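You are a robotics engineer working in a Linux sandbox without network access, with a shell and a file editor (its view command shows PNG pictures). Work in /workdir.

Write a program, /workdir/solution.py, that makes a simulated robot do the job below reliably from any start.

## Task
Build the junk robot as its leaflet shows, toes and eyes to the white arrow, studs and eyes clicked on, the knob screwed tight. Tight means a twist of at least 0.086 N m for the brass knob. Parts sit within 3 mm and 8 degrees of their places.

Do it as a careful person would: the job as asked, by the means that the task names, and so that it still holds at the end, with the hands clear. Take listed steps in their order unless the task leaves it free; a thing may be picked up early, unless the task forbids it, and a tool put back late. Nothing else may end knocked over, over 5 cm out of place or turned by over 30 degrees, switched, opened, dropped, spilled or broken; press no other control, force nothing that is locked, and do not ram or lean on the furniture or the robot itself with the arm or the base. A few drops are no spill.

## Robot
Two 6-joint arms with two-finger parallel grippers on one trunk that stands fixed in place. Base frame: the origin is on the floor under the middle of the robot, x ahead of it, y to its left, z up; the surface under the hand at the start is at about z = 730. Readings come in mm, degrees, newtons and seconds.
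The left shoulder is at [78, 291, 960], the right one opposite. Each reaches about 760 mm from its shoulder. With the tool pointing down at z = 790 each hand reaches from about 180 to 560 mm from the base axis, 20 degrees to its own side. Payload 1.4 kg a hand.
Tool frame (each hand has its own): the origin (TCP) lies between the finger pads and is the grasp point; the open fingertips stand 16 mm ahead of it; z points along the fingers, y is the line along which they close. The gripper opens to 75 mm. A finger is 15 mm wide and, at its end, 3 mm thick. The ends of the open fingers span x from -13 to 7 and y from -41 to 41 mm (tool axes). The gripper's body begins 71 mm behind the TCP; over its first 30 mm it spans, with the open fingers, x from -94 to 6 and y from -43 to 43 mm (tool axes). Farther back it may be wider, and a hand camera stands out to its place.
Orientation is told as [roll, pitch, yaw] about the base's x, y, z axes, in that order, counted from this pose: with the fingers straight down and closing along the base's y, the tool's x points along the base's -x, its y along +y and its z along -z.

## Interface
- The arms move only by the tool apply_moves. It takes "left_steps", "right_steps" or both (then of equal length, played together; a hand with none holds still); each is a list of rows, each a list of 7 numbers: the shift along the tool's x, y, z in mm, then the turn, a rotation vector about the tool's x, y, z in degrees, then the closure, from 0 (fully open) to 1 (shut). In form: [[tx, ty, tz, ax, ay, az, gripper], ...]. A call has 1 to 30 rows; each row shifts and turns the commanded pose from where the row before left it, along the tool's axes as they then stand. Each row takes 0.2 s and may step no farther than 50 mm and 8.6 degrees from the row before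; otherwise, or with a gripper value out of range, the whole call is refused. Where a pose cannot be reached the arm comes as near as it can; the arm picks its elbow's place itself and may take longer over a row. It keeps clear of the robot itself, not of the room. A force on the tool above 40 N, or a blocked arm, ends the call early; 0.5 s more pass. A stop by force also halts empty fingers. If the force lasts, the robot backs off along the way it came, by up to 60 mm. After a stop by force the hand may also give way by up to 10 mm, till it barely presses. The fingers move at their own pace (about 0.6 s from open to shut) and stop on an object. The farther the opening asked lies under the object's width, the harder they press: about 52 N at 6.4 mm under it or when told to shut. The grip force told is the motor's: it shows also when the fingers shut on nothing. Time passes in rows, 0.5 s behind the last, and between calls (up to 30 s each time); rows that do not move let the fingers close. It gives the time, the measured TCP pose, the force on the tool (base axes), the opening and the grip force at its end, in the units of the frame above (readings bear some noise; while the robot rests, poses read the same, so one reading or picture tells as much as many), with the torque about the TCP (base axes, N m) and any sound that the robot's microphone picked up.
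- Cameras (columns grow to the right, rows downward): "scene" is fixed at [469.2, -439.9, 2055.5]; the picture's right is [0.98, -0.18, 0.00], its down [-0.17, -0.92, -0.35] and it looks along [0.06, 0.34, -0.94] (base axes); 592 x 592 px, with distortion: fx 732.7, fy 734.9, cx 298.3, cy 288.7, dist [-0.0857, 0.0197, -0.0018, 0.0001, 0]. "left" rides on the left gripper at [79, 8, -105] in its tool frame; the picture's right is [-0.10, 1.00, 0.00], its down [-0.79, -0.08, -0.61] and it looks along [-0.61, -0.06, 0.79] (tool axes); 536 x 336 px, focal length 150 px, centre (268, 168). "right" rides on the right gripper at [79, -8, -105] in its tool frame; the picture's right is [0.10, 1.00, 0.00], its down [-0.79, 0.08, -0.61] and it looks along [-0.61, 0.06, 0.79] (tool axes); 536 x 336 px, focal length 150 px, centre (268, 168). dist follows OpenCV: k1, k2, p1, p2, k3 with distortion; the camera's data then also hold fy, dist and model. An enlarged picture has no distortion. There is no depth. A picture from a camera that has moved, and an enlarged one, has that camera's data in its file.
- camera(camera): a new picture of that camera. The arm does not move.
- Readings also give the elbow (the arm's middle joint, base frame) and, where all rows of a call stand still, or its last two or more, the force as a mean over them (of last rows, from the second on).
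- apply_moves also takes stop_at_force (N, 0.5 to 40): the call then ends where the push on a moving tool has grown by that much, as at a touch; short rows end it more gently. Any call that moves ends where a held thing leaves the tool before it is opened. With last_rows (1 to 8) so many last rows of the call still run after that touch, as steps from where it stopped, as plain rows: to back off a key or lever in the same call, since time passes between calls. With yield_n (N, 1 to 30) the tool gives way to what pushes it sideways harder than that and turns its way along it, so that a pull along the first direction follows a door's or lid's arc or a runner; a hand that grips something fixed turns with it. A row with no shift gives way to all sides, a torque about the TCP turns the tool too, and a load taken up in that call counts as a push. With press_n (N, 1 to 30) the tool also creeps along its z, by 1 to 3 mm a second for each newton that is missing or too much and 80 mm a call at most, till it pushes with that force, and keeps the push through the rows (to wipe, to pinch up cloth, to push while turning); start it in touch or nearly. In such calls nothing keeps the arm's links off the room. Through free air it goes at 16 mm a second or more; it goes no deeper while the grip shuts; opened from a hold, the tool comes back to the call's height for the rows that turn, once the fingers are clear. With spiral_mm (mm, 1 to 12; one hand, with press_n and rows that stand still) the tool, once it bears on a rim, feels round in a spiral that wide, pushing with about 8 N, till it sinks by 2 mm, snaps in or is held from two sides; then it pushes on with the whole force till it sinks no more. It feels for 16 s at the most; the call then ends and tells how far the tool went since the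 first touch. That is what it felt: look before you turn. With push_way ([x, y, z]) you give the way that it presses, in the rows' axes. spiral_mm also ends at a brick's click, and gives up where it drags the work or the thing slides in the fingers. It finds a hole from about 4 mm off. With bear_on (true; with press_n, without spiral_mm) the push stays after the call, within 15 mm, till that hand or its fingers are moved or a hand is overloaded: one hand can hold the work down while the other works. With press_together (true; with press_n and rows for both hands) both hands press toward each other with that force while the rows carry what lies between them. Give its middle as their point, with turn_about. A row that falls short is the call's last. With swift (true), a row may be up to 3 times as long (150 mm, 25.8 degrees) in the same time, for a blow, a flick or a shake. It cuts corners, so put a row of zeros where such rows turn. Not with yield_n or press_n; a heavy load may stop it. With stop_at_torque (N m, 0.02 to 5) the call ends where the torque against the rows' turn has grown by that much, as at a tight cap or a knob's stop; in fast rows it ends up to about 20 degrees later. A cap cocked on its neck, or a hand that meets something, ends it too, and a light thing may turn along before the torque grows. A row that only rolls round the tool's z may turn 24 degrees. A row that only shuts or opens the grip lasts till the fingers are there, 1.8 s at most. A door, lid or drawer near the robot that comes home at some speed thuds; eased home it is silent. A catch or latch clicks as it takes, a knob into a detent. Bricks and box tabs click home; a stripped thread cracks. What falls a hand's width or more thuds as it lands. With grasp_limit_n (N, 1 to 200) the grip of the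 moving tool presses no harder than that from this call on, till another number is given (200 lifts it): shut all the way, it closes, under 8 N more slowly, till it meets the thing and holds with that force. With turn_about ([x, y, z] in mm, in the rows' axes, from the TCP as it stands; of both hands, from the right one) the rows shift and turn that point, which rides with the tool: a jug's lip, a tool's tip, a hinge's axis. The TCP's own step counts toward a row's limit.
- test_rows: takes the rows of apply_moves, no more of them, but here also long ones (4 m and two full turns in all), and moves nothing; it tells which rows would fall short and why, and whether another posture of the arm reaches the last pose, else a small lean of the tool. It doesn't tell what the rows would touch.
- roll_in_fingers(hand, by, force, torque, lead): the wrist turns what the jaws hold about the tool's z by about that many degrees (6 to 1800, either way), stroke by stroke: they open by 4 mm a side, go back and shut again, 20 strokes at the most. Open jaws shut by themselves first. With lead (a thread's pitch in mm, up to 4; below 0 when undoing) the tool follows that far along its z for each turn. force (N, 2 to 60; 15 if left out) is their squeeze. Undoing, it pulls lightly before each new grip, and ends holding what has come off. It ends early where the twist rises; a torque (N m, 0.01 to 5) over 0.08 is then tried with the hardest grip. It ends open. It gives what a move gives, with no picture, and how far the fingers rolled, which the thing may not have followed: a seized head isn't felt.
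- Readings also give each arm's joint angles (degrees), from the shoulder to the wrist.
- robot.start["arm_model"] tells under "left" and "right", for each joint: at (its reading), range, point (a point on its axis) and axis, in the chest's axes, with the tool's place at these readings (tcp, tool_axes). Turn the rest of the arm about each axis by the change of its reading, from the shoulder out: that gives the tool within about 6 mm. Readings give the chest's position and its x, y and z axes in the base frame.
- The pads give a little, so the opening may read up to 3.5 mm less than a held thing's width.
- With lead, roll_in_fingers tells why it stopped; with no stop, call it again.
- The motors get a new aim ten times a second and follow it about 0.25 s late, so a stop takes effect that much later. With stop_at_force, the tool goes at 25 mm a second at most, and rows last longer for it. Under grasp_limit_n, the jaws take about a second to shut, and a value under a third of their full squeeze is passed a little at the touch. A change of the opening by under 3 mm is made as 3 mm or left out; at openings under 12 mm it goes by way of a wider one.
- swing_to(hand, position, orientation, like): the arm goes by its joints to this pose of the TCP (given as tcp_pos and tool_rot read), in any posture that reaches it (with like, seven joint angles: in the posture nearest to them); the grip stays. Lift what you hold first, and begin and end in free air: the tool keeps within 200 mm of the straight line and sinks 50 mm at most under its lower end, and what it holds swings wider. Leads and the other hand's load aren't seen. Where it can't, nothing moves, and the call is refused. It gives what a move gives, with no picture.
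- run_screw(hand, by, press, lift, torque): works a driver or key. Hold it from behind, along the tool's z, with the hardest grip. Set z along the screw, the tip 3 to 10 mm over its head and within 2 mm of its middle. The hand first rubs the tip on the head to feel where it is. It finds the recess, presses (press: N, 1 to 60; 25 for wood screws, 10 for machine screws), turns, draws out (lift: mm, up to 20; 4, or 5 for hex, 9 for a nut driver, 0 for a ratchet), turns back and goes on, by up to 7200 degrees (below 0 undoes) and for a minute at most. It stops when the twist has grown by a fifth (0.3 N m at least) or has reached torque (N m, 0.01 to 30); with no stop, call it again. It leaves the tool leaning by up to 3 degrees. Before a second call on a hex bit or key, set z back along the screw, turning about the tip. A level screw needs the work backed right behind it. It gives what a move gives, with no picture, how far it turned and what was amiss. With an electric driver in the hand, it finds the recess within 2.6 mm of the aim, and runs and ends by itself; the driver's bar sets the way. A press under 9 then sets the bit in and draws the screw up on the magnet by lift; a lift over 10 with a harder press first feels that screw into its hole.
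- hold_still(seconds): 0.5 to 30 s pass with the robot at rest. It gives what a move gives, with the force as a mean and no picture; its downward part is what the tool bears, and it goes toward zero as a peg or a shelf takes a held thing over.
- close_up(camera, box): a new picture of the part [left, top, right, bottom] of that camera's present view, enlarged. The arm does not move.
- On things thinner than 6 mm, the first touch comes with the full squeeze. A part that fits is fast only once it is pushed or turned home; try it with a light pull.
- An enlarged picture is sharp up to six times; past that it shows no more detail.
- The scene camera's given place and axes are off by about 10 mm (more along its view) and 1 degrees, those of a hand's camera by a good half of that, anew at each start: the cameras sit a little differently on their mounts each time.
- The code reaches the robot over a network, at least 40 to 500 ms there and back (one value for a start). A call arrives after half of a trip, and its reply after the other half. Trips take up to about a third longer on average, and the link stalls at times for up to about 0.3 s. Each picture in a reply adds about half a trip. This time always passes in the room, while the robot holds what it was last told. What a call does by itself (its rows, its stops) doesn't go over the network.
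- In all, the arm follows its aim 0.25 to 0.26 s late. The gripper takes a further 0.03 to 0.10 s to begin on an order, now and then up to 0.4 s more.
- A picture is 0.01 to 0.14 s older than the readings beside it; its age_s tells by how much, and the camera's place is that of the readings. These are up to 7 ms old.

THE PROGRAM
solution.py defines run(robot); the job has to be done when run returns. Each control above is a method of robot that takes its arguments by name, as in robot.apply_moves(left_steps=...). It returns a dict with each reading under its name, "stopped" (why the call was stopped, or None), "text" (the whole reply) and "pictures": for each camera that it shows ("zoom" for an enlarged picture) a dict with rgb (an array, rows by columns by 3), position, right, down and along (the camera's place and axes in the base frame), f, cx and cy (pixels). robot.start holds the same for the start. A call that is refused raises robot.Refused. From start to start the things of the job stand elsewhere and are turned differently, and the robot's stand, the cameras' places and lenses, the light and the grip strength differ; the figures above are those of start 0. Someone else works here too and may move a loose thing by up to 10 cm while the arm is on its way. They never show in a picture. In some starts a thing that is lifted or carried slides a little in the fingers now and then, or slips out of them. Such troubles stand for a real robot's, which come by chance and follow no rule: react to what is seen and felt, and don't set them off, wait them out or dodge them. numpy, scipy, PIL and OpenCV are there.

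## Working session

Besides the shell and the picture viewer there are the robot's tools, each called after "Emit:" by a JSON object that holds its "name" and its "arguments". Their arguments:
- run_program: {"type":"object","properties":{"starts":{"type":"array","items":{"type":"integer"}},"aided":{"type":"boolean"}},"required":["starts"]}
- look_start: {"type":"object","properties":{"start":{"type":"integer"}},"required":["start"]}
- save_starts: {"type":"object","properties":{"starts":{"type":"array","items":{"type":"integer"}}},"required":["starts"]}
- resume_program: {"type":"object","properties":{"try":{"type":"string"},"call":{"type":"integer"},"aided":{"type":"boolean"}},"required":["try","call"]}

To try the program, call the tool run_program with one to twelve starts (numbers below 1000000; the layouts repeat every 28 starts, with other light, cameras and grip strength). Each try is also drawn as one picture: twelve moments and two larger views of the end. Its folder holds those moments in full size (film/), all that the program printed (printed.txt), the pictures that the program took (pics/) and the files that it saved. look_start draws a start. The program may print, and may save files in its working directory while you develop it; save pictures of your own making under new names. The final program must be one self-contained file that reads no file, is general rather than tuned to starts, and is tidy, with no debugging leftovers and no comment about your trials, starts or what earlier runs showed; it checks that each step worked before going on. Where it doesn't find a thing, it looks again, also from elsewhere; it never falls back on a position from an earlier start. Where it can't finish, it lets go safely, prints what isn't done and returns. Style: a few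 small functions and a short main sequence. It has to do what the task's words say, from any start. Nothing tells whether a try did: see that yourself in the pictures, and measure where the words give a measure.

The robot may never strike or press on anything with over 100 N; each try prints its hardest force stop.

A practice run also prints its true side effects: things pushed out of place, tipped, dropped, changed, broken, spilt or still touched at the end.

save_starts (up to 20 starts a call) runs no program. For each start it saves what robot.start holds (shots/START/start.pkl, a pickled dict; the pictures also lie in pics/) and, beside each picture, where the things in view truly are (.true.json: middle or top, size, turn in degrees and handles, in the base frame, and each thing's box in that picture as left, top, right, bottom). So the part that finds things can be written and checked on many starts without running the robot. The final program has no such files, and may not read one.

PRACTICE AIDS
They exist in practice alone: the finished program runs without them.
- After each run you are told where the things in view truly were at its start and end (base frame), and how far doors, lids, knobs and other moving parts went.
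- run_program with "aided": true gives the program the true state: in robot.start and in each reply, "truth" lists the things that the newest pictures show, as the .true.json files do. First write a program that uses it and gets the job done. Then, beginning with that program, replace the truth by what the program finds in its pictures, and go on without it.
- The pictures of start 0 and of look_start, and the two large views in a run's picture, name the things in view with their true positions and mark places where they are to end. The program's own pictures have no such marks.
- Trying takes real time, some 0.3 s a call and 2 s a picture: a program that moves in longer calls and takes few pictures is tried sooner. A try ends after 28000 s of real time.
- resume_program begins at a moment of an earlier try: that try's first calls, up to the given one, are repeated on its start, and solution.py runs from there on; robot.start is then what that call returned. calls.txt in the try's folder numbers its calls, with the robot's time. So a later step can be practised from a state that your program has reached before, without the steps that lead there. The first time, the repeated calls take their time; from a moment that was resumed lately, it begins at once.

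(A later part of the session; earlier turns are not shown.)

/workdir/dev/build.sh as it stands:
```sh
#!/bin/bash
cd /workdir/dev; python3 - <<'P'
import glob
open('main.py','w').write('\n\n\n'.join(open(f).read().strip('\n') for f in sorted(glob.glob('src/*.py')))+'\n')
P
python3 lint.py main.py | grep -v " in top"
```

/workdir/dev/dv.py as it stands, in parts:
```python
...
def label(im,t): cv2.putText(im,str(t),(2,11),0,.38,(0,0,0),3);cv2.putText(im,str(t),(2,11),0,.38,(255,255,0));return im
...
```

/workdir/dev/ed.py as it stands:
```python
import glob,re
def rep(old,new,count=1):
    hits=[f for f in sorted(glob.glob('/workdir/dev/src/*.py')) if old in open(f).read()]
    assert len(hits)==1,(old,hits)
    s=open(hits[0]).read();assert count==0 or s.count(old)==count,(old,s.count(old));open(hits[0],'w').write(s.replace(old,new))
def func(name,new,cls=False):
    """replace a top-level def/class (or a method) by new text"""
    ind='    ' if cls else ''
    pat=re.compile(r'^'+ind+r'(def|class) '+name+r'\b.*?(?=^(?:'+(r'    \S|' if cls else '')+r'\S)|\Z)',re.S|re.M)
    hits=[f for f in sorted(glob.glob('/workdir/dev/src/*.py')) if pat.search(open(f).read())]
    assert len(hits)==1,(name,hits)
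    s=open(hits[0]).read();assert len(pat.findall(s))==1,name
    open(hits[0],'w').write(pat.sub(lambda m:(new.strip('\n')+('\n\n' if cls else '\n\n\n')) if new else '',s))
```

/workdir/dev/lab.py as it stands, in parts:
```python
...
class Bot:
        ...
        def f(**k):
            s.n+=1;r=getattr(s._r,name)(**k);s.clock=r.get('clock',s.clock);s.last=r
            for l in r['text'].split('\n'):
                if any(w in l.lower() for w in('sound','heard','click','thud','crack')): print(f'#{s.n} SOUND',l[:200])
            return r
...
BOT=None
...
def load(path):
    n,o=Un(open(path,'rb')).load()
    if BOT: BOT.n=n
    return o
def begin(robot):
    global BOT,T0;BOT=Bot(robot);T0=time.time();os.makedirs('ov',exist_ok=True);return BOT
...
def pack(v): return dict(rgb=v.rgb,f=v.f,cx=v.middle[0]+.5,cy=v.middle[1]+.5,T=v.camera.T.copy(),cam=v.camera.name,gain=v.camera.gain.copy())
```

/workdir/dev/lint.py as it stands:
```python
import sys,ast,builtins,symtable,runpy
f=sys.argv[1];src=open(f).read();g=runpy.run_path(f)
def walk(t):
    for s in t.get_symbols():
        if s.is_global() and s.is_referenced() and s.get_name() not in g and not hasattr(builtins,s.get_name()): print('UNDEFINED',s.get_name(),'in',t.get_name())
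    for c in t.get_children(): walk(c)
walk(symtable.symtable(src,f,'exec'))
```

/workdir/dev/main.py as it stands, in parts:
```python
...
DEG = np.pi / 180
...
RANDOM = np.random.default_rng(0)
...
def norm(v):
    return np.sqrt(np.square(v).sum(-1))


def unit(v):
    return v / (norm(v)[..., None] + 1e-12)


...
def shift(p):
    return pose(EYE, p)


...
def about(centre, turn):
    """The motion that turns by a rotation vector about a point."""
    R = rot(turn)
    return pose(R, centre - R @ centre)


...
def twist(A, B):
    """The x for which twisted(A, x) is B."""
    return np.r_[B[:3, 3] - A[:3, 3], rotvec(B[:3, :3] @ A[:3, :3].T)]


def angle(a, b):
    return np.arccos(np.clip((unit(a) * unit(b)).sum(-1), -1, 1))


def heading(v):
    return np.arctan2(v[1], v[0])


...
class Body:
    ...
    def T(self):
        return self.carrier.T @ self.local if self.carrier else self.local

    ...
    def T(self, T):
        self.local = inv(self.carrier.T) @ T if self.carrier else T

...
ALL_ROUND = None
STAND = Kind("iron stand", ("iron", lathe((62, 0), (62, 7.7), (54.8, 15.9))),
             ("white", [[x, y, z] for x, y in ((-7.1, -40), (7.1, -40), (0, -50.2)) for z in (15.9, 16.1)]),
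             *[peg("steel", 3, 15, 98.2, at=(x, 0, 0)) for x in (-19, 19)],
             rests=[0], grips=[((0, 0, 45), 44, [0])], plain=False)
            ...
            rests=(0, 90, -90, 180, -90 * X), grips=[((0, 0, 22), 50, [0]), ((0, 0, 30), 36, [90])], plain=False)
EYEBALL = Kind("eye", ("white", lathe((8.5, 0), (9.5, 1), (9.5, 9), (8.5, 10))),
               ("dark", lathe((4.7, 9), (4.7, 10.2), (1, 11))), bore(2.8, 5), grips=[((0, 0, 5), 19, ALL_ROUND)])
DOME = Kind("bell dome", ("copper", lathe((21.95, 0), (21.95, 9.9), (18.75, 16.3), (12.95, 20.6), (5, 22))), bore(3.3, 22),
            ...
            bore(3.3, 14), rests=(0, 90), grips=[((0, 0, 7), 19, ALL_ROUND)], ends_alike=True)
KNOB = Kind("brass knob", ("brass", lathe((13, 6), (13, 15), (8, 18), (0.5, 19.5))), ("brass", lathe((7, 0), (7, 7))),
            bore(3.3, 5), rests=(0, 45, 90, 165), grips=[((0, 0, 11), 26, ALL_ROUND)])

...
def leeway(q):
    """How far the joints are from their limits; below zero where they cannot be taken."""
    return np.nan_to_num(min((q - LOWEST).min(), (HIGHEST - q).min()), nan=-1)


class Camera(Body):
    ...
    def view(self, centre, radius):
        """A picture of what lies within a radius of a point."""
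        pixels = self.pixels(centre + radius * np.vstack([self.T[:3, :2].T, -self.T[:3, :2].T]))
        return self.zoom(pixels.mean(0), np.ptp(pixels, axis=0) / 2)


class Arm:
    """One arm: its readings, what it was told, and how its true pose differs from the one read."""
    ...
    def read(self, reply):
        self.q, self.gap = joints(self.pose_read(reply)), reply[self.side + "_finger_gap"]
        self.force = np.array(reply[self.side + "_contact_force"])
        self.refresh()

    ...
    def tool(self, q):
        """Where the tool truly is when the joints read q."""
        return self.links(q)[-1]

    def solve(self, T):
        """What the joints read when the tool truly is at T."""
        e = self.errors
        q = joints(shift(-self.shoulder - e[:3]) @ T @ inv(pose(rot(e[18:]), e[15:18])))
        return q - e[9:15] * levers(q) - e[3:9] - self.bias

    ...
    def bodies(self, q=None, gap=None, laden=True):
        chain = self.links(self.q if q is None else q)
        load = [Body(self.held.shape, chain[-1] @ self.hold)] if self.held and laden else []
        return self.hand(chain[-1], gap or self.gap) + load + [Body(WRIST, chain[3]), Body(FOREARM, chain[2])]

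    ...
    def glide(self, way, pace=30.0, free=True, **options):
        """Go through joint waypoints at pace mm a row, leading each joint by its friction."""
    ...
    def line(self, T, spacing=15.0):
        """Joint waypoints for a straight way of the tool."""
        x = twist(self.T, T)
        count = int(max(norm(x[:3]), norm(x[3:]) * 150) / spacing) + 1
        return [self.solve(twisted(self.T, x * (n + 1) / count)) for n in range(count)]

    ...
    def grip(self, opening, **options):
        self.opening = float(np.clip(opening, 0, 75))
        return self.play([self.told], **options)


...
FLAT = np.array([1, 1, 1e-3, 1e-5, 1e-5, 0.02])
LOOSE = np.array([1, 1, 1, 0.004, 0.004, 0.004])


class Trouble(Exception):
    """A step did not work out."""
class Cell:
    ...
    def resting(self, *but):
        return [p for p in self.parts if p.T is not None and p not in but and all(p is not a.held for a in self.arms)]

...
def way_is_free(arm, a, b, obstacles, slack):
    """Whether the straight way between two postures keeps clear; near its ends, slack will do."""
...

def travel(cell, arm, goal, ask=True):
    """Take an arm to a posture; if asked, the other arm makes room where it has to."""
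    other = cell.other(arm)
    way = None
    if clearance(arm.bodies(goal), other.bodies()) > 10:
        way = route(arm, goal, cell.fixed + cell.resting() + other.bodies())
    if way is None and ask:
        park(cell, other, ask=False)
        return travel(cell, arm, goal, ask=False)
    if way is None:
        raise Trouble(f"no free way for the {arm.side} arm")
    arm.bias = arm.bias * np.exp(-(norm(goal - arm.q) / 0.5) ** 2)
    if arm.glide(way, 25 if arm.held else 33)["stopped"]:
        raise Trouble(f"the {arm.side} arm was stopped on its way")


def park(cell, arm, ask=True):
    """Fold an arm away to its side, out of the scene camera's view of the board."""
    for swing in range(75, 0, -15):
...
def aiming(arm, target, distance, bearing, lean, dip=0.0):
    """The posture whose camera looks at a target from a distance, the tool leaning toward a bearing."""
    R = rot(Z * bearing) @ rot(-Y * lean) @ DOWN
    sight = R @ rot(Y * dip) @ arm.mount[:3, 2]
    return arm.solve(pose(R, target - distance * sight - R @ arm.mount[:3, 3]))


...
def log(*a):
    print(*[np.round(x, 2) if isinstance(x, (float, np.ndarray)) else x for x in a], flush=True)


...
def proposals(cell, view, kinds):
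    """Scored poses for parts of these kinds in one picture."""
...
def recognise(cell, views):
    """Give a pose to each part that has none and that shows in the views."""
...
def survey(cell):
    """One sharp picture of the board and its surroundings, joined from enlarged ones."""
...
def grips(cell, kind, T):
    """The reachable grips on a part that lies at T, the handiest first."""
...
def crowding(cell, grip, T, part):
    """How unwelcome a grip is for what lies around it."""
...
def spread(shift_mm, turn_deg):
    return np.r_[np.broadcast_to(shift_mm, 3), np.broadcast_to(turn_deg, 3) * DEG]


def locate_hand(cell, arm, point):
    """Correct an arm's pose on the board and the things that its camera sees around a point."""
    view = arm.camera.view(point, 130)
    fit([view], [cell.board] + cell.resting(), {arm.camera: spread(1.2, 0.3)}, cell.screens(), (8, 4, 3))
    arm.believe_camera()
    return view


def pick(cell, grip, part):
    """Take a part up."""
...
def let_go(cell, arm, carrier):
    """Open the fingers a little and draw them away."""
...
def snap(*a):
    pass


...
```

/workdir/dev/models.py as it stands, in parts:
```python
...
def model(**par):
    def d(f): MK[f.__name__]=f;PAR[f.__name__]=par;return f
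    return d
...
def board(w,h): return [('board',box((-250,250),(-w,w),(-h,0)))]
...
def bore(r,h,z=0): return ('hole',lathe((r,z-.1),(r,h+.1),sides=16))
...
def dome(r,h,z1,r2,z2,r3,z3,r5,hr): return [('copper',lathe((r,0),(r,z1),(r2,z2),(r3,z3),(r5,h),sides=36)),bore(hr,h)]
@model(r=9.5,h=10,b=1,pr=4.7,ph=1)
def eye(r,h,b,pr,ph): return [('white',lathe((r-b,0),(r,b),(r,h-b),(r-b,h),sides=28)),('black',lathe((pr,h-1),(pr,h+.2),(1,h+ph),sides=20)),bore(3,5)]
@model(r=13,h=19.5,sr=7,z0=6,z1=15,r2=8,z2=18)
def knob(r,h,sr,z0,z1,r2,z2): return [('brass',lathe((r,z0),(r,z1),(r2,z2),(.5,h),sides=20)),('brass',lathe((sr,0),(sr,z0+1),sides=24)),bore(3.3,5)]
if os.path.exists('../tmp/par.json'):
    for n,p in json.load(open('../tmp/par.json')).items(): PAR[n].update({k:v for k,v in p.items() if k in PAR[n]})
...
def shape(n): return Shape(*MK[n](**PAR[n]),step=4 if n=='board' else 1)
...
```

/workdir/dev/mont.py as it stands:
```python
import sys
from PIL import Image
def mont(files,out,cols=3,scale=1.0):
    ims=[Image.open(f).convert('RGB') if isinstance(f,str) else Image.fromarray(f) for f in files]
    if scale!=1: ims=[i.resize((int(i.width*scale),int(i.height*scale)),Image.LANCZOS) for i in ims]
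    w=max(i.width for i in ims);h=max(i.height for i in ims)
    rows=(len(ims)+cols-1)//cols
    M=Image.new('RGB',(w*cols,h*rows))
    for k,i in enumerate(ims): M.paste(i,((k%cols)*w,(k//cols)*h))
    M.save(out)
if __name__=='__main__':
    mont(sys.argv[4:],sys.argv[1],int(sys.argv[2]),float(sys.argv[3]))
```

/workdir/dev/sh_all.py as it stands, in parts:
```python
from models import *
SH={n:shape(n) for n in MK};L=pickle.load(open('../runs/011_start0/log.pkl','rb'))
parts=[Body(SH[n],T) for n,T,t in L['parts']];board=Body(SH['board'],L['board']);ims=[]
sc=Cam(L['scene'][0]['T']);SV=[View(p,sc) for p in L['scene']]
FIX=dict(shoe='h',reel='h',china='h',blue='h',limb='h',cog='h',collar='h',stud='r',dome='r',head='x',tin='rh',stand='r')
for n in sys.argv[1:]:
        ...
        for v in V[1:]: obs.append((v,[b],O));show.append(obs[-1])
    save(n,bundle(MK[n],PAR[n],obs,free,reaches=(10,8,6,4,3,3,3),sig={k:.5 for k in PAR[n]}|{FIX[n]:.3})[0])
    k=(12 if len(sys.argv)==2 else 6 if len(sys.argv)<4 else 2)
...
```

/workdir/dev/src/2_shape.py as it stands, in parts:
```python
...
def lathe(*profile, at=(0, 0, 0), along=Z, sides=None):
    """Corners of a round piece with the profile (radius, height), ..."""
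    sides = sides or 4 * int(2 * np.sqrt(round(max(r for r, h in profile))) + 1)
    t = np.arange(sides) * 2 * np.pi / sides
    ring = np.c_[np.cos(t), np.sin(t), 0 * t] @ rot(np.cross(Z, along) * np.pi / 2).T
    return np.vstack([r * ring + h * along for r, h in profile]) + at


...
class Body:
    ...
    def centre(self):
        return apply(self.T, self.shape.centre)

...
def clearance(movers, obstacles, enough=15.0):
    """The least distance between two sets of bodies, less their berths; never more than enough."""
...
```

View /workdir/runs/012_start0/film.png

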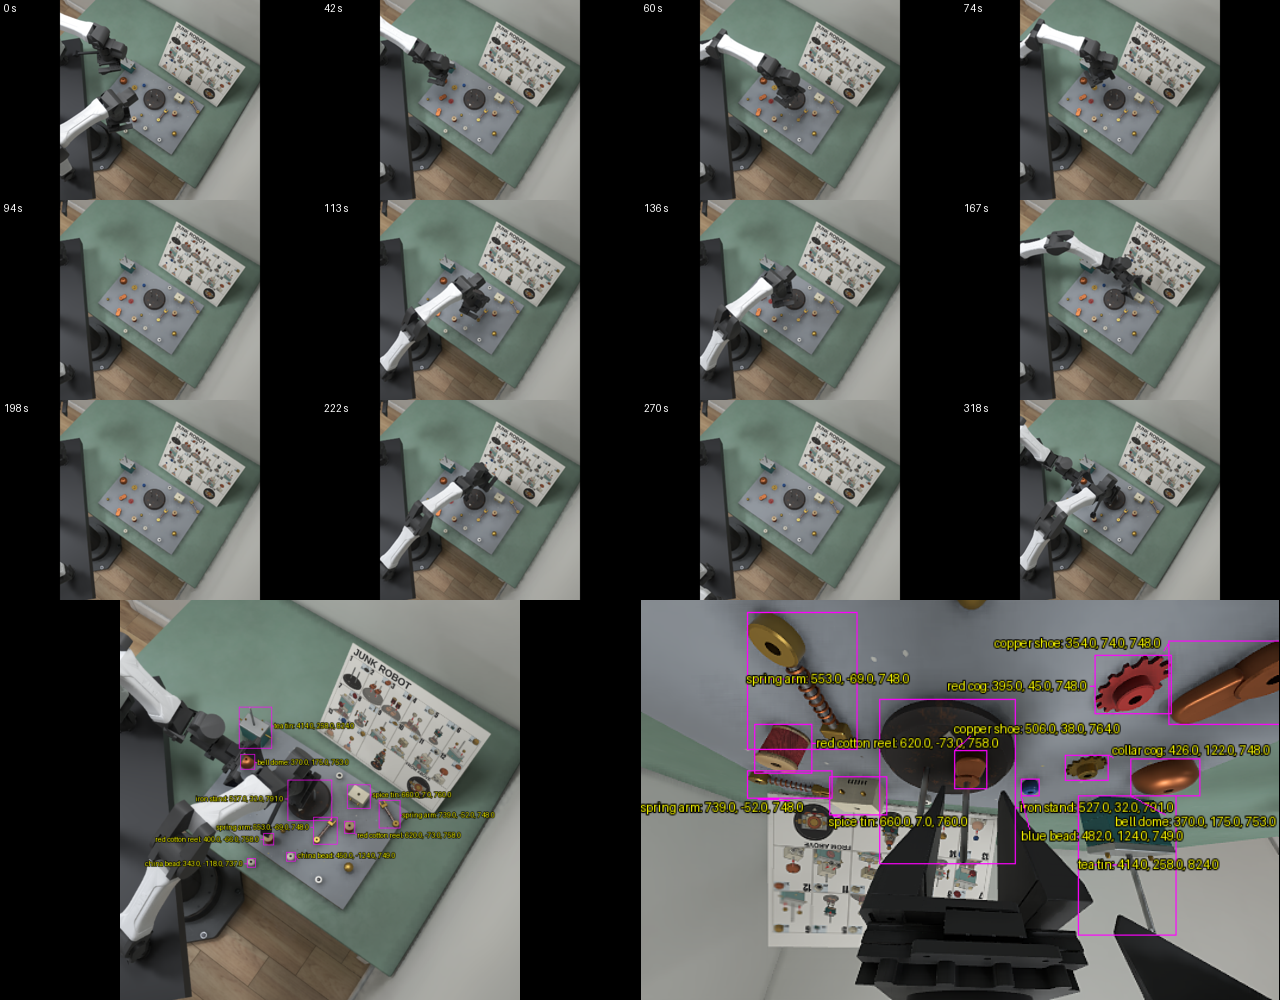

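```bash
cd /workdir/runs/012_start0; tail -32 printed.txt | cut -c1-200; tail -5 calls.txt | cut -c1-200; ls ov; ls ../../tmp | head -80
```

```text
#73 right sight 1 0.66 [-0.75  0.24 -0.32  0.    0.    0.  ]
#75 right sight 1 0.66 [-0.31  1.04  0.49  0.   -0.    0.  ]
#75 [0.76 0.88 1.19 1.03 1.73 1.88 0.42 0.87 1.04 1.17 1.04 0.93] [-8.63  7.36 -0.39] [-1.13 -0.24  0.38  1.13  0.69 -3.01  0.    0.32 -0.28  3.96  4.53  0.  ] [ 0.53  0.49 -0.61] [ 0.1  -0.2  -0.11]
== ckpt 139 clock 244 cpu 30 real 174
#139 copper shoe right 0.47 lean 30.0 [309.55  -5.3  748.15]
#143   sees 0.66 0.78 [-0.11  0.53 -0.    0.   -0.    0.89]
#145   sees 0.67 0.66 [-0.71  1.01 -0.    0.   -0.    1.06]
#148   trim 2 [-0.14 -0.03  0.61]
#149   gap 23.8 24 [-0.4 -0.1  0.1]
#151   hold 0.48 [-0.51  0.15  0.47 -0.02 -0.46  0.32]
#151   mounting 0.05 0.0
#161   work [0.62 0.73] [-6.47  1.31 10.77] [-0.28  0.19 -0.  ] [-1.8  0.  -0.3]
#164   work [0.61 0.73] [ 1.83 -1.13 -0.  ] [-0.32  0.49  0.  ] [-0.3  0.1 -0.1]
#170   trim 6 [ 0.14 -0.08  0.88]
#172   work [0.61 0.71] [-0.57  0.55  1.42] [0.64 0.8  0.  ] [-0.2 -0.8 -0.4]
#174   trim 2 [ 0.08 -0.    1.23]
#176   work [0.61 0.72] [0.31 0.45 1.42] [0.58 0.8  0.  ] [-0.5 -1.  -0.9]
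#176   trim 0 [-0.11  0.21  1.03]
#179   work [0.61 0.72] [ 0.18 -0.44 -3.41] [0.22 1.12 0.  ] [-0.5  0.  -0.6]
#182   work [0.46 0.71] [  0.32   0.17 -75.5 ] [ 0.21 -0.06 -0.  ] [-1.8 -1.3 -0.3]
== ckpt 184 clock 318 cpu 32 real 254
Traceback (most recent call last):
  File "solution.py", line 20, in run
    ckpt(cell,seats);mount(cell,s)
                     ~~~~~^^^^^^^^
  File "/workdir/dev/main.py", line 1336, in mount
    raise Trouble("no direct grip")
main.Trouble: no direct grip
180 314.1 s apply_moves
181 314.2 s close_up
182 314.5 s close_up
183 315.7 s apply_moves
184 318.3 s apply_moves
0143_pick.jpg
0145_pick.jpg
0151_hold.jpg
0161_work.jpg
0164_work.jpg
0172_work.jpg
0176_work.jpg
0179_work.jpg
0182_work.jpg
a.png
b.png
cal.pkl
col.pkl
par.json
rough.pkl
```

```bash
cd /workdir/dev; cat > t1.py <<'E'
from dv import *
L=pickle.load(open('../runs/012_start0/log.pkl','rb'))
ims=[]
for i,q,P in L['looks']:
    n=L['parts'][i][0]
    if n in('knob','eye'):
        im=P[1]['rgb'];h,w=im.shape[:2];ims.append(label(cv2.resize((255*(im[h//2-100:h//2+100,w//2-100:w//2+100]/255.)**.75).astype(np.uint8),(300,300),interpolation=cv2.INTER_CUBIC),f'{n} {i}'))
for p in L['scene']:
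    im=p['rgb'];h,w=im.shape[:2];ims.append(cv2.resize(im[h//2-75:h//2+75,w//2-75:w//2+75],(300,300),interpolation=cv2.INTER_CUBIC))
print(len(ims));mont(ims,'../tmp/a.png',5)
E
python3 t1.py
```

```text
15
```

View /workdir/tmp/a.png

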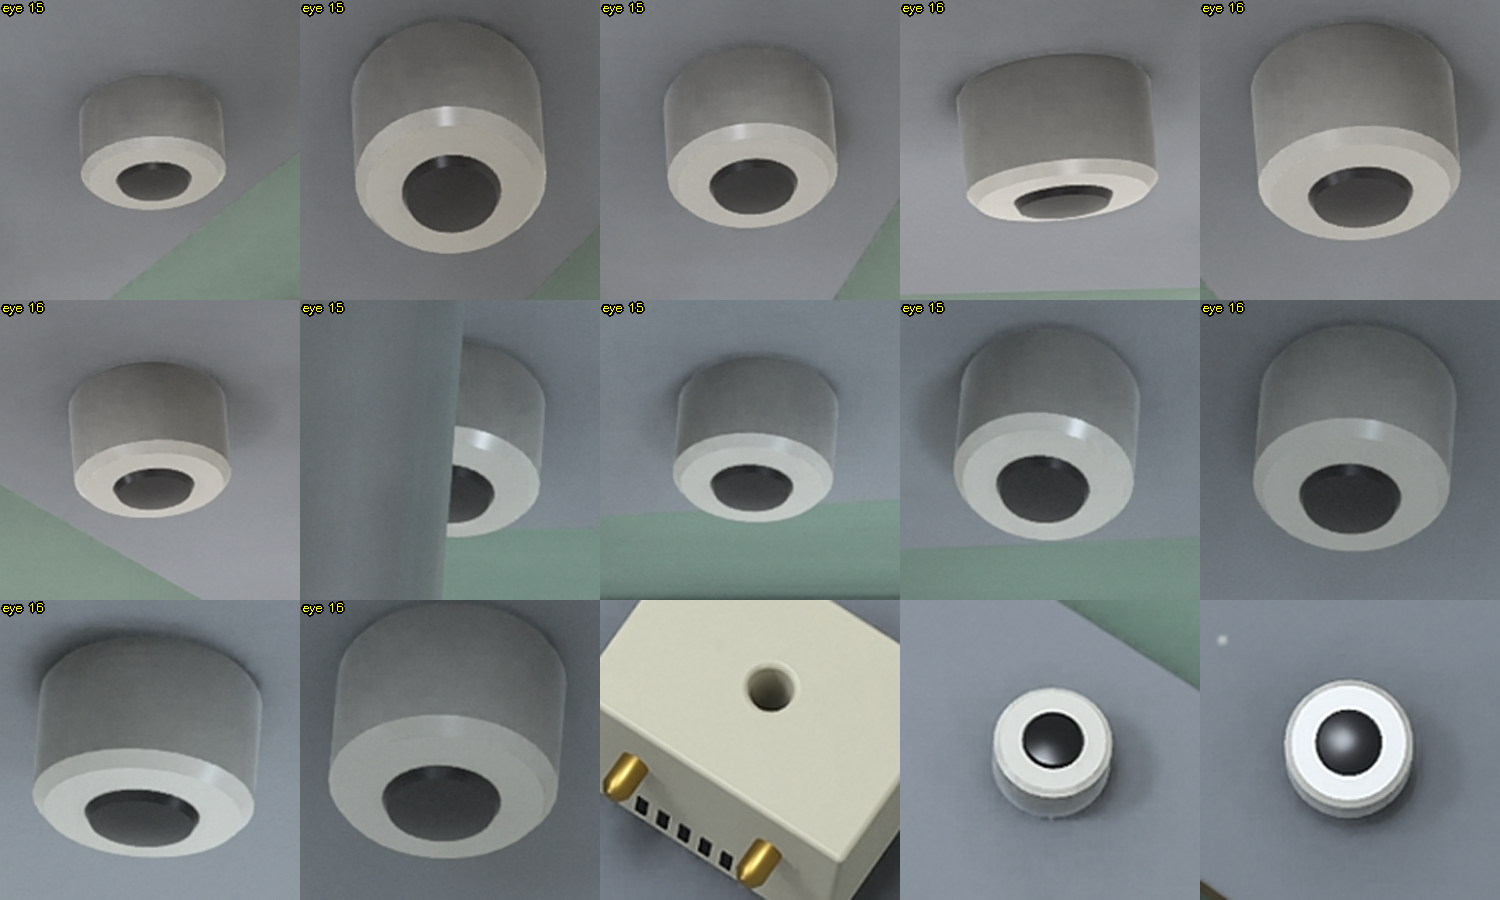

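```bash
cd /workdir/dev; python3 - <<'E'
s=open('models.py').read()
s=s.replace("""@model(r=9.5,h=10,b=1,pr=4.7,ph=1)
def eye(r,h,b,pr,ph): return [('white',lathe((r-b,0),(r,b),(r,h-b),(r-b,h),sides=28)),('black',lathe((pr,h-1),(pr,h+.2),(1,h+ph),sides=20)),bore(3,5)]""",
"""@model(r=9,h=12,b=1,bz=1,pr=4.7,ph=1,p2=4)
def eye(r,h,b,bz,pr,ph,p2): return [('white',lathe((r,0),(r,h-bz),(r-b,h),sides=28)),('black',lathe((pr,h-1),(pr,h+.1),(p2,h+ph),sides=20)),bore(3,5)]""")
open('models.py','w').write(s)
import json;D=json.load(open('../tmp/par.json'));print(D.get('eye'),D.get('knob'),D.get('head'));D.pop('eye',0);json.dump(D,open('../tmp/par.json','w'))
s=open('sh_all.py').read().replace('011_start0','012_start0').replace("stand='r')","stand='r',eye='bz',knob='sr')").replace("sig={k:.5 for","sig={k:1 for")
open('sh_all.py','w').write(s)
E
python3 sh_all.py eye head; python3 sh_all.py eye head; grep -i "found" ../runs/012_start0/printed.txt
```

```text
None None {'x': 24.923545558296734, 'y': 17.911248405661162, 'h': 35.30282289225446, 'b': 0.40458027468663205, 'px': 12.527247715061126, 'pz': 23.03789060363702, 'py': 24.933880478726575, 'pr': 2.3806015011608075, 'hr': 3.7012613766170013}
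r=9.52(0.02) h=10.29(0.08) b=1.01(0.11) bz=0.99(0.08) pr=4.89(0.04) ph=0.74(0.08) p2=4.49(0.08) score 0.51
x=25.03(0.03) y=17.96(0.03) h=35.50(0.07) b=0.44(0.09) px=12.54(0.04) pz=22.73(0.07) py=24.94(0.07) pr=2.44(0.03) hr=3.82(0.06) score 0.57
r=9.55(0.02) h=9.86(0.08) b=1.02(0.12) bz=0.99(0.08) pr=4.90(0.04) ph=0.74(0.08) p2=4.50(0.08) score 0.52
x=25.03(0.03) y=17.96(0.03) h=35.50(0.07) b=0.39(0.09) px=12.55(0.04) pz=22.68(0.07) py=24.98(0.07) pr=2.44(0.03) hr=3.81(0.06) score 0.57
#24 found spice tin 0.68 [651.76   4.74 760.1 ] 0.0
#24 found iron stand 0.56 [518.31  32.33 791.1 ] 0.0
#24 found tea tin 0.52 [408.38 261.4  824.2 ] 0.0
#24 found spring arm 0.52 [729.69 -55.29 748.1 ] 0.0
#24 found spring arm 0.41 [542.35 -69.3  748.1 ] 0.0
#24 found shoulder stud 0.71 [260.51  81.98 748.05] 0.0
#24 found china bead 0.68 [ 438.92 -123.19  749.1 ] 0.0
#24 found shoulder stud 0.68 [431.09 -45.54 748.05] 0.0
#24 found blue bead 0.67 [475.31 126.09 749.1 ] 0.0
#24 found bell dome 0.67 [363.46 177.99 753.1 ] 0.0
#24 found eye 0.6 [616.7   82.58 747.55] 0.0
#24 found copper shoe 0.59 [345.39  76.56 748.15] 0.0
#24 found china bead 0.59 [ 331.23 -115.38  737.1 ] 0.0
#24 found eye 0.57 [ 500.55 -198.69  747.55] 0.0
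#24 found red reel 0.55 [388.69 -64.18 758.1 ] 0.0
#24 found collar cog 0.54 [419.32 124.79 748.1 ] 0.0
#24 found red cog 0.53 [386.64  46.9  748.1 ] 0.0
#24 found red reel 0.5 [609.91 -74.67 758.1 ] 0.0
#24 found copper shoe 0.49 [309.55  -5.3  748.15] 0.0
```

View /workdir/tmp/a.png

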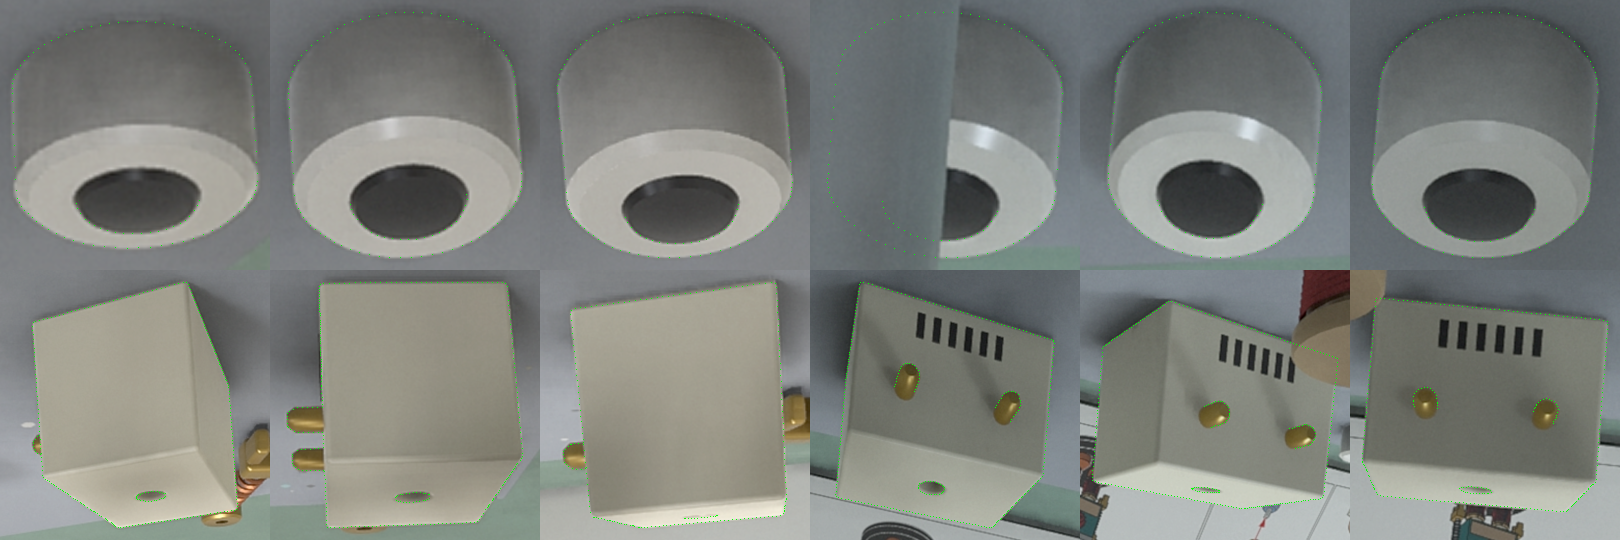

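```bash
cd /workdir/dev; python3 - <<'E'
from ed import *
rep('''("white", lathe((8.5, 0), (9.5, 1), (9.5, 9), (8.5, 10))),
               ("dark", lathe((4.7, 9), (4.7, 10.2), (1, 11)))''','''("white", lathe((9.5, 0), (9.5, 9), (8.5, 10))),
               ("dark", lathe((4.9, 9), (4.9, 10.1), (4.5, 10.8)))''')
E
./build.sh; cat > ../solution.py <<'E'
import sys; sys.path.insert(0,'/workdir/dev')
from lab import *
def run(robot):
    bot=begin(robot);print(list(robot.start.keys()),list(robot.start.get('pictures',{})))
    cell,seats=load('/workdir/runs/012_start0/ck139.pkl');out={'looks':[]}
    for a in cell.arms:
        q=a.q;a.read(robot.start);print((a.q-q)/DEG)
    v=survey(cell);pr=sorted(proposals(cell,v,[KNOB]),key=lambda f:-f[0]);print([(s,b.centre) for s,b in pr])
    p=cell.parts[-1];p.T=shift([*pr[0][1].centre[:2],742])
    out['scene']=[pack(cell.scene.view(p.centre,30))]
    for a in cell.arms[::-1]:
        n=0
        for k in range(600):
            c=p.centre;q=aiming(a,c,RANDOM.uniform(120,190),heading(c-a.shoulder)+RANDOM.uniform(-1.2,1.2),RANDOM.uniform(10,75)*DEG,RANDOM.uniform(10,35)*DEG)
            if leeway(q)<.03 or clearance(a.bodies(q),cell.fixed+cell.resting(),16)<16: continue
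            travel(cell,a,q);w=locate_hand(cell,a,c);out['looks'].append((cell.resting().index(p),a.q,[pack(w),pack(a.camera.view(c,p.shape.radius*1.2))]));n+=1
            if n==7: break
        break
    out.update(board=cell.board.T,parts=[({KNOB:'knob'}.get(p.shape,'stud'),p.T,0) for p in cell.resting()],arms={a.side:(a.errors,a.mount) for a in cell.arms});pickle.dump(out,open('log.pkl','wb'))
    stand=cell.parts[0]
    for z in (30,50,70):
        STAND.grips=[((0,0,z),44,[0])]
        G=[(g.cost+crowding(cell,g,stand.T,stand),g) for g in grips(cell,STAND,stand.T)]
        print(z,[(round(c,2),g.arm.side,round(angle(g.local[:3,2],-Z)/DEG)) for c,g in G])
        c,g=min(G,key=lambda x:x[0])
        if c<9: break
    arm=g.arm;pick(cell,g,stand);arm.grip(0,grasp_limit_n=200)
    T0=arm.T
    for d in (0,15,30,45):
        goal=about(stand.T[:3,3],Z*d*DEG)@T0
        r=arm.glide(arm.line(goal),10,False);log(d,twist(goal,arm.T)/spread(1,1),arm.force,r[arm.side+'_moment'],arm.gap)
    T0=goal
    for d in (10,20,30,40,10,0):
        goal=shift(Z*d)@T0
        r=arm.glide(arm.line(goal),10,False);log(d,twist(goal,arm.T)/spread(1,1),arm.force,r[arm.side+'_moment'],arm.gap)
        snap('st',cell,[arm.camera.view(stand.centre,90)],[stand])
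    let_go(cell,arm,None);park(cell,arm)
E
```

```text
(no output)
```

Emit:
{"name": "resume_program", "arguments": {"try": "012_start0", "call": 139, "aided": true}}

```text
start 0: the program crashed; ended at 281 s after 34 calls; force stops 0; side effects: none; picture: runs/013_start0/film.png
truly, at the start (base frame, mm): iron stand middle [527.0, 32.0, 791.0], turned -45.0 degrees; copper shoe middle [354.0, 74.0, 748.0], turned 114.0 degrees; red cotton reel middle [620.0, -73.0, 758.0], turned -46.0 degrees; china bead middle [343.0, -118.0, 737.0], turned -143.0 degrees; copper shoe middle [319.0, -8.0, 748.0], turned -26.0 degrees; red cotton reel middle [400.0, -66.0, 758.0], turned 38.0 degrees; china bead middle [450.0, -124.0, 749.0], turned -87.0 degrees; tea tin middle [414.0, 258.0, 824.0], turned 136.0 degrees; spring arm middle [553.0, -69.0, 748.0], turned 131.0 degrees; spring arm middle [739.0, -52.0, 748.0], turned -161.0 degrees; red cog middle [395.0, 45.0, 748.0], turned 138.0 degrees; collar cog middle [426.0, 122.0, 748.0], turned -45.0 degrees; spice tin middle [660.0, 7.0, 760.0], turned -45.0 degrees; bell dome middle [370.0, 175.0, 753.0], turned -45.0 degrees; blue bead middle [482.0, 124.0, 749.0], turned -31.0 degrees; shoulder stud middle [269.0, 78.0, 748.0], turned -45.0 degrees
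truly, at the end (base frame, mm): iron stand middle [527.0, 32.0, 791.0], turned -45.0 degrees; copper shoe middle [354.0, 74.0, 748.0], turned 114.0 degrees; red cotton reel middle [620.0, -73.0, 758.0], turned -46.0 degrees; china bead middle [343.0, -118.0, 737.0], turned -143.0 degrees; copper shoe middle [319.0, -8.0, 748.0], turned -26.0 degrees; red cotton reel middle [400.0, -66.0, 758.0], turned 38.0 degrees; china bead middle [450.0, -124.0, 749.0], turned -87.0 degrees; tea tin middle [414.0, 258.0, 824.0], turned 136.0 degrees; spring arm middle [553.0, -69.0, 748.0], turned 131.0 degrees; spring arm middle [739.0, -52.0, 748.0], turned -161.0 degrees; red cog middle [395.0, 45.0, 748.0], turned 138.0 degrees; collar cog middle [426.0, 122.0, 748.0], turned -45.0 degrees; spice tin middle [660.0, 7.0, 760.0], turned -45.0 degrees; bell dome middle [370.0, 175.0, 753.0], turned -45.0 degrees; blue bead middle [482.0, 124.0, 749.0], turned -31.0 degrees; shoulder stud middle [269.0, 78.0, 748.0], turned -45.0 degrees
['stopped', 'text', 'clock', 'left_tcp_pos', 'left_tool_rot', 'left_contact_force', 'left_moment', 'left_finger_gap', 'left_grasp_force', 'left_joint angles', 'left_elbow', 'right_tcp_pos', 'right_tool_rot', 'right_contact_force', 'right_moment', 'right_finger_gap', 'right_grasp_force', 'right_joint angles', 'right_elbow', "right joints allow a turn about the tool's z of", 'chest position', 'chest axes', 'truth', 'pictures', 'arm_model'] []
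[-0.01  0.04  0.   -0.04  0.01 -0.01]
[ 0.04  0.05 -0.03 -0.02 -0.02  0.04]
[(np.float64(0.34530317422089807), array([ 585.07, -182.07,  753.93])), (np.float64(0.34434241599082416), array([ 585.81, -181.71,  752.4 ])), (np.float64(0.3368591988173528), array([ 586.4 , -180.71,  751.8 ])), (np.float64(0.33643042499190146), array([ 585.99, -182.38,  753.93])), (np.float64(0.1972422130196062), array([ 585.56, -182.17,  751.81])), (np.float64(0.13362627291221907), array([ 584.53, -182.71,  755.  ]))]
30 [(np.float64(0.18), 'right', 30), (np.float64(0.25), 'right', 38), (np.float64(0.35), 'right', 45), (np.float64(0.47), 'left', 23), (np.float64(inf), 'right', 53), (np.float64(0.52), 'left', 15), (np.float64(0.53), 'left', 30), (np.float64(0.56), 'right', 23), (np.float64(0.6), 'left', 38), (np.float64(0.65), 'left', 38), (np.float64(inf), 'left', 45), (np.float64(0.7), 'left', 30), (np.float64(inf), 'left', 53), (np.float64(inf), 'left', 45), (np.float64(inf), 'left', 53)]
Traceback (most recent call last):
  File "solution.py", line 27, in run
    arm=g.arm;pick(cell,g,stand);arm.grip(0,grasp_limit_n=200)
              ~~~~^^^^^^^^^^^^^^
  File "/workdir/dev/main.py", line 1217, in pick
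    travel(cell, arm, arm.solve(shift(Z * 25) @ part.T @ grip.local))
    ~~~~~~^^^^^^^^^^^^^^^^^^^^^^^^^^^^^^^^^^^^^^^^^^^^^^^^^^^^^^^^^^^
  File "/workdir/dev/main.py", line 777, in travel
    return travel(cell, arm, goal, ask=False)
  File "/workdir/dev/main.py", line 779, in travel
    raise Trouble(f"no free way for the {arm.side} arm")
main.Trouble: no free way for the right arm
```

```bash
cd /workdir/dev; sed -i 's/012_start0/013_start0/' sh_all.py t1.py; python3 t1.py
```

```text
8
```

View /workdir/tmp/a.png

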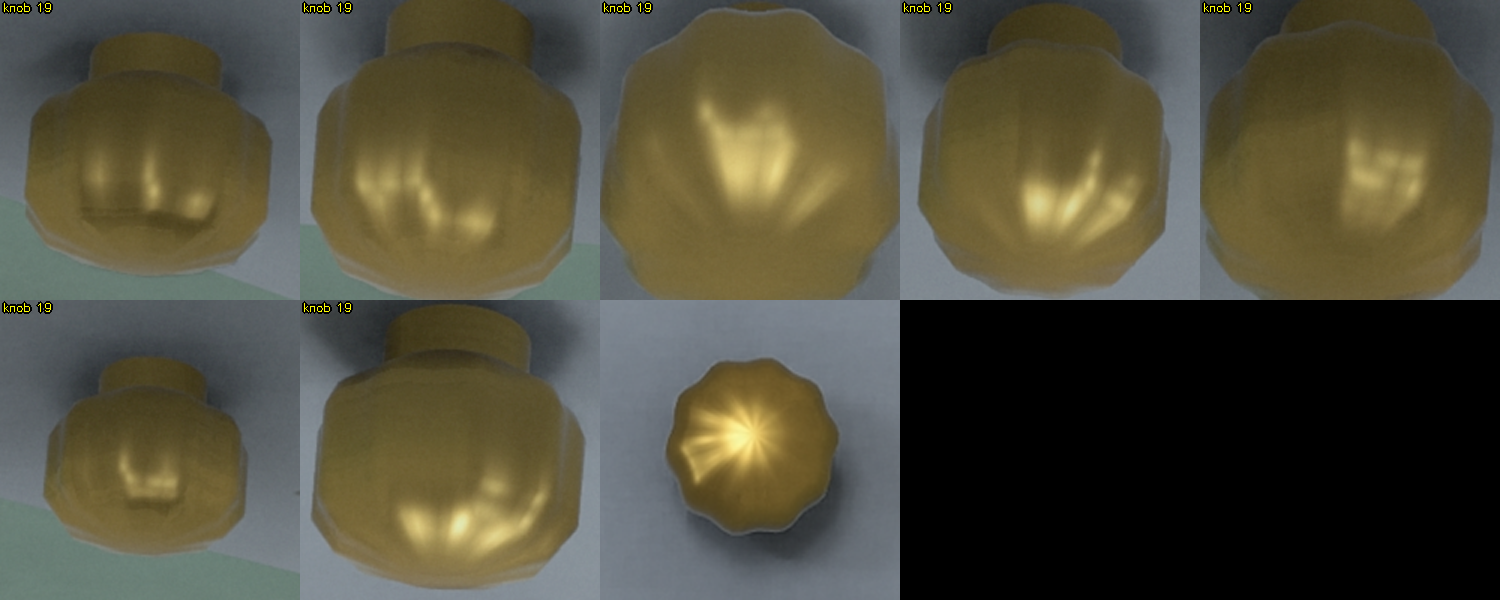

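```bash
cd /workdir/dev; python3 - <<'E'
import re
s=open('models.py').read()
a=s.index("@model(r=13,h=19.5");b=s.index("if os.path.exists")
s=s[:a]+"""@model(r=12.6,h=26,sr=7,zb=6,rb=9,z0=10,z1=18,r2=10,z2=22.5,r3=4,z3=25.3)
def knob(r,h,sr,zb,rb,z0,z1,r2,z2,r3,z3): return [('brass',lathe((rb,zb),(r,z0),(r,z1),(r2,z2),(r3,z3),(.5,h),sides=20)),('brass',lathe((sr,0),(sr,z0+1),sides=24)),bore(3.3,5)]
"""+s[b:]
open('models.py','w').write(s)
E
python3 sh_all.py knob;python3 sh_all.py knob; python3 sh_all.py knob knob
```

```text
r=12.67(0.03) h=26.00(1.00) sr=6.87(0.04) zb=4.71(0.13) rb=8.40(0.21) z0=8.39(0.07) z1=17.33(0.09) r2=9.28(0.54) z2=21.22(0.61) r3=3.52(0.41) z3=26.91(0.21) score 0.48
r=12.67(0.03) h=26.00(1.00) sr=6.88(0.04) zb=4.53(0.14) rb=8.07(0.22) z0=8.33(0.07) z1=17.32(0.08) r2=9.39(0.62) z2=21.06(0.67) r3=3.32(0.39) z3=27.07(0.19) score 0.48
r=12.67(0.03) h=26.00(1.00) sr=6.88(0.04) zb=4.46(0.14) rb=7.91(0.22) z0=8.32(0.06) z1=17.32(0.08) r2=9.47(0.61) z2=20.96(0.66) r3=3.30(0.40) z3=27.10(0.19) score 0.48
r=12.67(0.03) h=26.00(1.00) sr=6.87(0.04) zb=4.50(0.14) rb=7.99(0.22) z0=8.36(0.06) z1=17.32(0.08) r2=9.54(0.60) z2=20.87(0.66) r3=3.30(0.40) z3=27.11(0.19) score 0.48
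```

View /workdir/tmp/a.png

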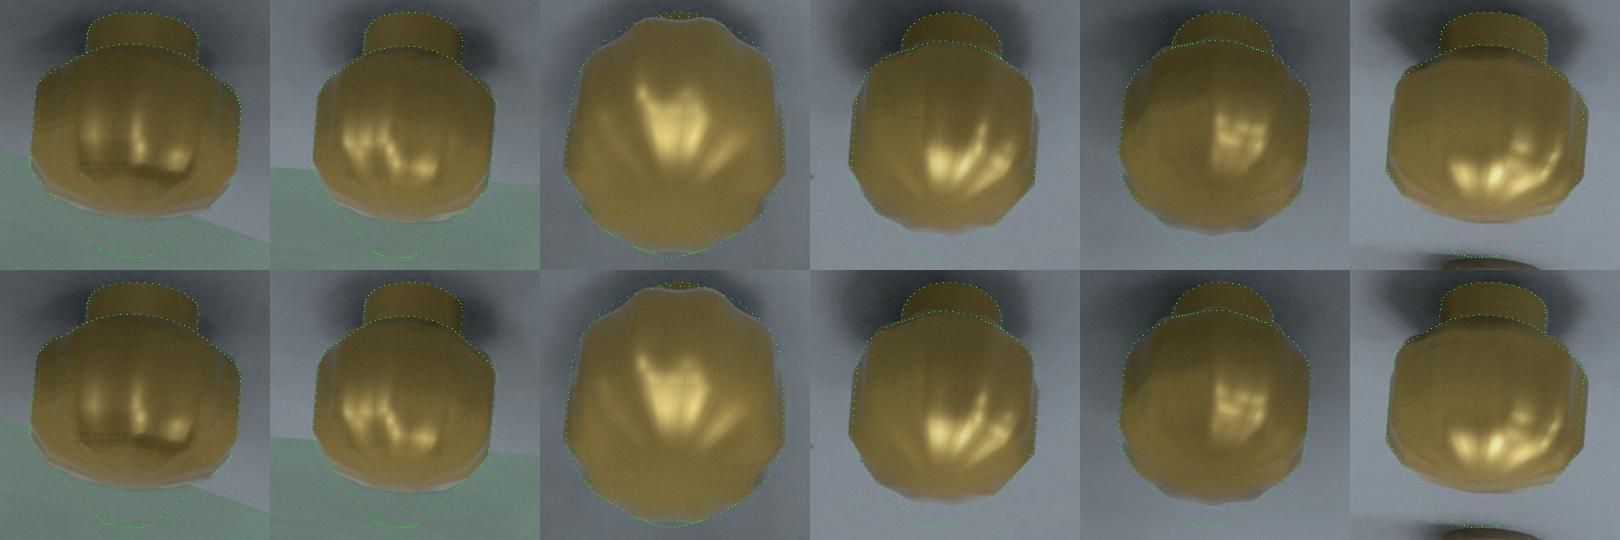

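```bash
cd /workdir/dev; python3 - <<'E'
import json;D=json.load(open('../tmp/par.json'));D['knob'].update(h=22.3,z3=22,r3=5,r2=10,z2=20.5);json.dump(D,open('../tmp/par.json','w'))
E
python3 sh_all.py knob knob; cd ..; ls runs/004_start0 runs/003_start0 | head -30; ls pics | head
```

```text
r=12.70(0.03) h=22.30(1.00) sr=6.90(0.04) zb=4.50(0.13) rb=8.03(0.21) z0=8.35(0.06) z1=16.52(0.15) r2=11.47(0.09) z2=18.96(0.08) r3=4.78(0.61) z3=21.88(0.23) score 0.52
r=12.71(0.03) h=22.30(1.00) sr=6.91(0.04) zb=4.46(0.13) rb=8.00(0.21) z0=8.33(0.07) z1=16.18(0.18) r2=11.43(0.09) z2=18.95(0.08) r3=5.01(0.59) z3=21.69(0.22) score 0.53
runs/003_start0:
calls.txt
film
film.png
pics
printed.txt
solution.py

runs/004_start0:
calls.txt
film
film.png
pics
printed.txt
solution.py
```

```bash
cd /workdir/dev; python3 - <<'E'
from ed import *
rep('''("brass", lathe((13, 6), (13, 15), (8, 18), (0.5, 19.5))), ("brass", lathe((7, 0), (7, 7))),
            bore(3.3, 5), rests=(0, 45, 90, 165), grips=[((0, 0, 11), 26, ALL_ROUND)])''',
'''("brass", lathe((8, 4.5), (12.7, 8.3), (12.7, 16.2), (11.4, 19), (5, 21.3), (0.5, 22))),
            ("brass", lathe((6.95, 0), (6.95, 7))), bore(3.3, 5),
            rests=(0, 55, 90, 165), grips=[((0, 0, 12.5), 25.5, ALL_ROUND)])''')
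func('route','''
def escape(arm, q, obstacles):
    """Postures on a straight way from q out into the open."""
    T, gap = arm.tool(q), clearance(arm.bodies(q), obstacles, OPEN)
    back, trials = -T[:3, 2], [(2 * gap - 5, [q])]
    along = (T @ arm.hold)[:3, 2] if arm.held else T[:3, 0] * np.sign(T[2, 0])
    for way in unit(np.array([back, Z, back + Z, back * [1, 1, 0.1], along, along + back])) if gap < OPEN else ():
        path, gaps = [q], [gap]
        while gaps[-1] < OPEN and len(path) < 14 and gaps[-1] > min(gap - 2, 1):
            ahead = arm.solve(shift(way * 10 * len(path)) @ T)
            if leeway(ahead) < -DEG:
                break
            path.append(ahead)
            gaps.append(clearance(arm.bodies(ahead), obstacles, OPEN))
            trials.append((min(gaps[1:]) + gaps[-1] - 0.3 * len(path) - 5 * max(0, min(gap, 6) - min(gaps)), list(path)))
    return max(trials, key=lambda t: t[0])[1]


def route(arm, start, goal, obstacles):
    """Joint waypoints from one posture to another around the obstacles, or None."""
    slack = [clearance(arm.bodies(q), obstacles) - 2 for q in (start, goal)]
    for attempt in range(80):
        way = [start, goal]
        if attempt:
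            poses = [arm.tool(q) for q in way]
            height = max(T[2, 3] for T in poses) + RANDOM.uniform(0, min(40 * attempt, 200))
            way[1:1] = [arm.solve(shift(Z * (height - T[2, 3])) @ T) for T in poses]
            for n, end in ((1, start), (2, goal)):
                if leeway(way[n]) < 0 or RANDOM.random() < min(attempt - 4, 7) / 10:
                    drawn_in = np.r_[end[0], RANDOM.uniform([-60, -10, 0], [0, 40, 60]) * DEG, end[4:]]
                    way[n] = end + RANDOM.uniform(0.1, 1) * (drawn_in - end)
        ends = [slack[0], *[13] * (len(way) - 2), slack[1]]
        if all(clearance(arm.bodies(q), obstacles) >= 14 for q in way[1:-1]) and all(
                way_is_free(arm, way[n], way[n + 1], obstacles, ends[n:n + 2]) for n in range(len(way) - 1)):
            return way[1:]
    return None
''')
func('travel','''
def travel(cell, arm, goal, ask=True):
    """Take an arm to a posture; if asked, the other arm makes room where it has to."""
    other, way = cell.other(arm), None
    obstacles = cell.fixed + cell.resting() + other.bodies()
    if clearance(arm.bodies(goal), other.bodies()) > 5:
        out, home = escape(arm, arm.q, obstacles), escape(arm, goal, obstacles)[::-1]
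        way = route(arm, out[-1], home[0], obstacles)
    if way is None and ask:
        park(cell, other, ask=False)
        return travel(cell, arm, goal, ask=False)
    if way is None:
        raise Trouble(f"no free way for the {arm.side} arm")
    arm.bias = arm.bias * np.exp(-(norm(goal - arm.q) / 0.5) ** 2)
    for leg, pace in ((out[1:], 10), (way, 25 if arm.held else 33), (home[1:], 10)):
        if leg and arm.glide(leg, pace)["stopped"]:
            raise Trouble(f"the {arm.side} arm was stopped on its way")
''')
rep('''LOOSE = np.array([1, 1, 1, 0.004, 0.004, 0.004])
''','''LOOSE = np.array([1, 1, 1, 0.004, 0.004, 0.004])
OPEN = 16.0
''')
s=open('lab.py').read()
s+='''
_play,_glide=Arm.play,Arm.glide
def _rec(x): pickle.dump(x,open('moves.pkl','ab'))
def play(s,commands,**o):
    q,t=s.q,s.told;r=_play(s,commands,**o)
    _rec(dict(n=BOT.n,side=s.side,q0=q,told=t,cmd=np.array(commands),q1=s.q,f=s.force,m=r[s.side+'_moment'],held=s.held and s.held.shape.name,o=o,by=sys._getframe(1).f_code.co_name,goal=getattr(s,'_goal',None),lead=s.lead.copy(),stopped=r['stopped']));s._goal=None
    return r
def glide(s,way,*a,**o):
    s._goal=(way[-1],a,o);return _glide(s,way,*a,**o)
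Arm.play,Arm.glide=play,glide
def resume(robot,path):
    begin(robot);cell,seats=load('/workdir/runs/'+path)
    return cell,seats
'''
open('lab.py','w').write(s)
E
./build.sh; cat > ../solution.py <<'E'
import sys; sys.path.insert(0,'/workdir/dev')
from lab import *
def run(robot):
    cell,seats=resume(robot,'012_start0/ck139.pkl')
    recognise(cell,[survey(cell)])
    stand=cell.parts[0]
    STAND.grips=[((0,0,28),44,[0])]
    G=[(g.cost+crowding(cell,g,stand.T,stand),g) for g in grips(cell,STAND,stand.T)]
    c,g=min(G,key=lambda x:x[0])
    arm=g.arm;pick(cell,g,stand);arm.grip(0,grasp_limit_n=200)
    T0=arm.T;c=stand.T[:3,3]
    for d in (-15,-30,-45):
        goal=about(c,Z*d*DEG)@T0
        r=arm.glide(arm.line(goal),10,False);log(d,twist(goal,arm.T)/spread(1,1),arm.force,r[arm.side+'_moment'],arm.gap)
    T0=goal
    for d in (10,20,30,40,10,0):
        goal=shift(Z*d)@T0
        r=arm.glide(arm.line(goal),10,False);log(d,twist(goal,arm.T)/spread(1,1),arm.force,r[arm.side+'_moment'],arm.gap)
        snap('st',cell,[arm.camera.view(stand.centre,90)],[stand])
    print(r['text'])
    let_go(cell,arm,None);park(cell,arm)
E
```

```text
(no output)
```

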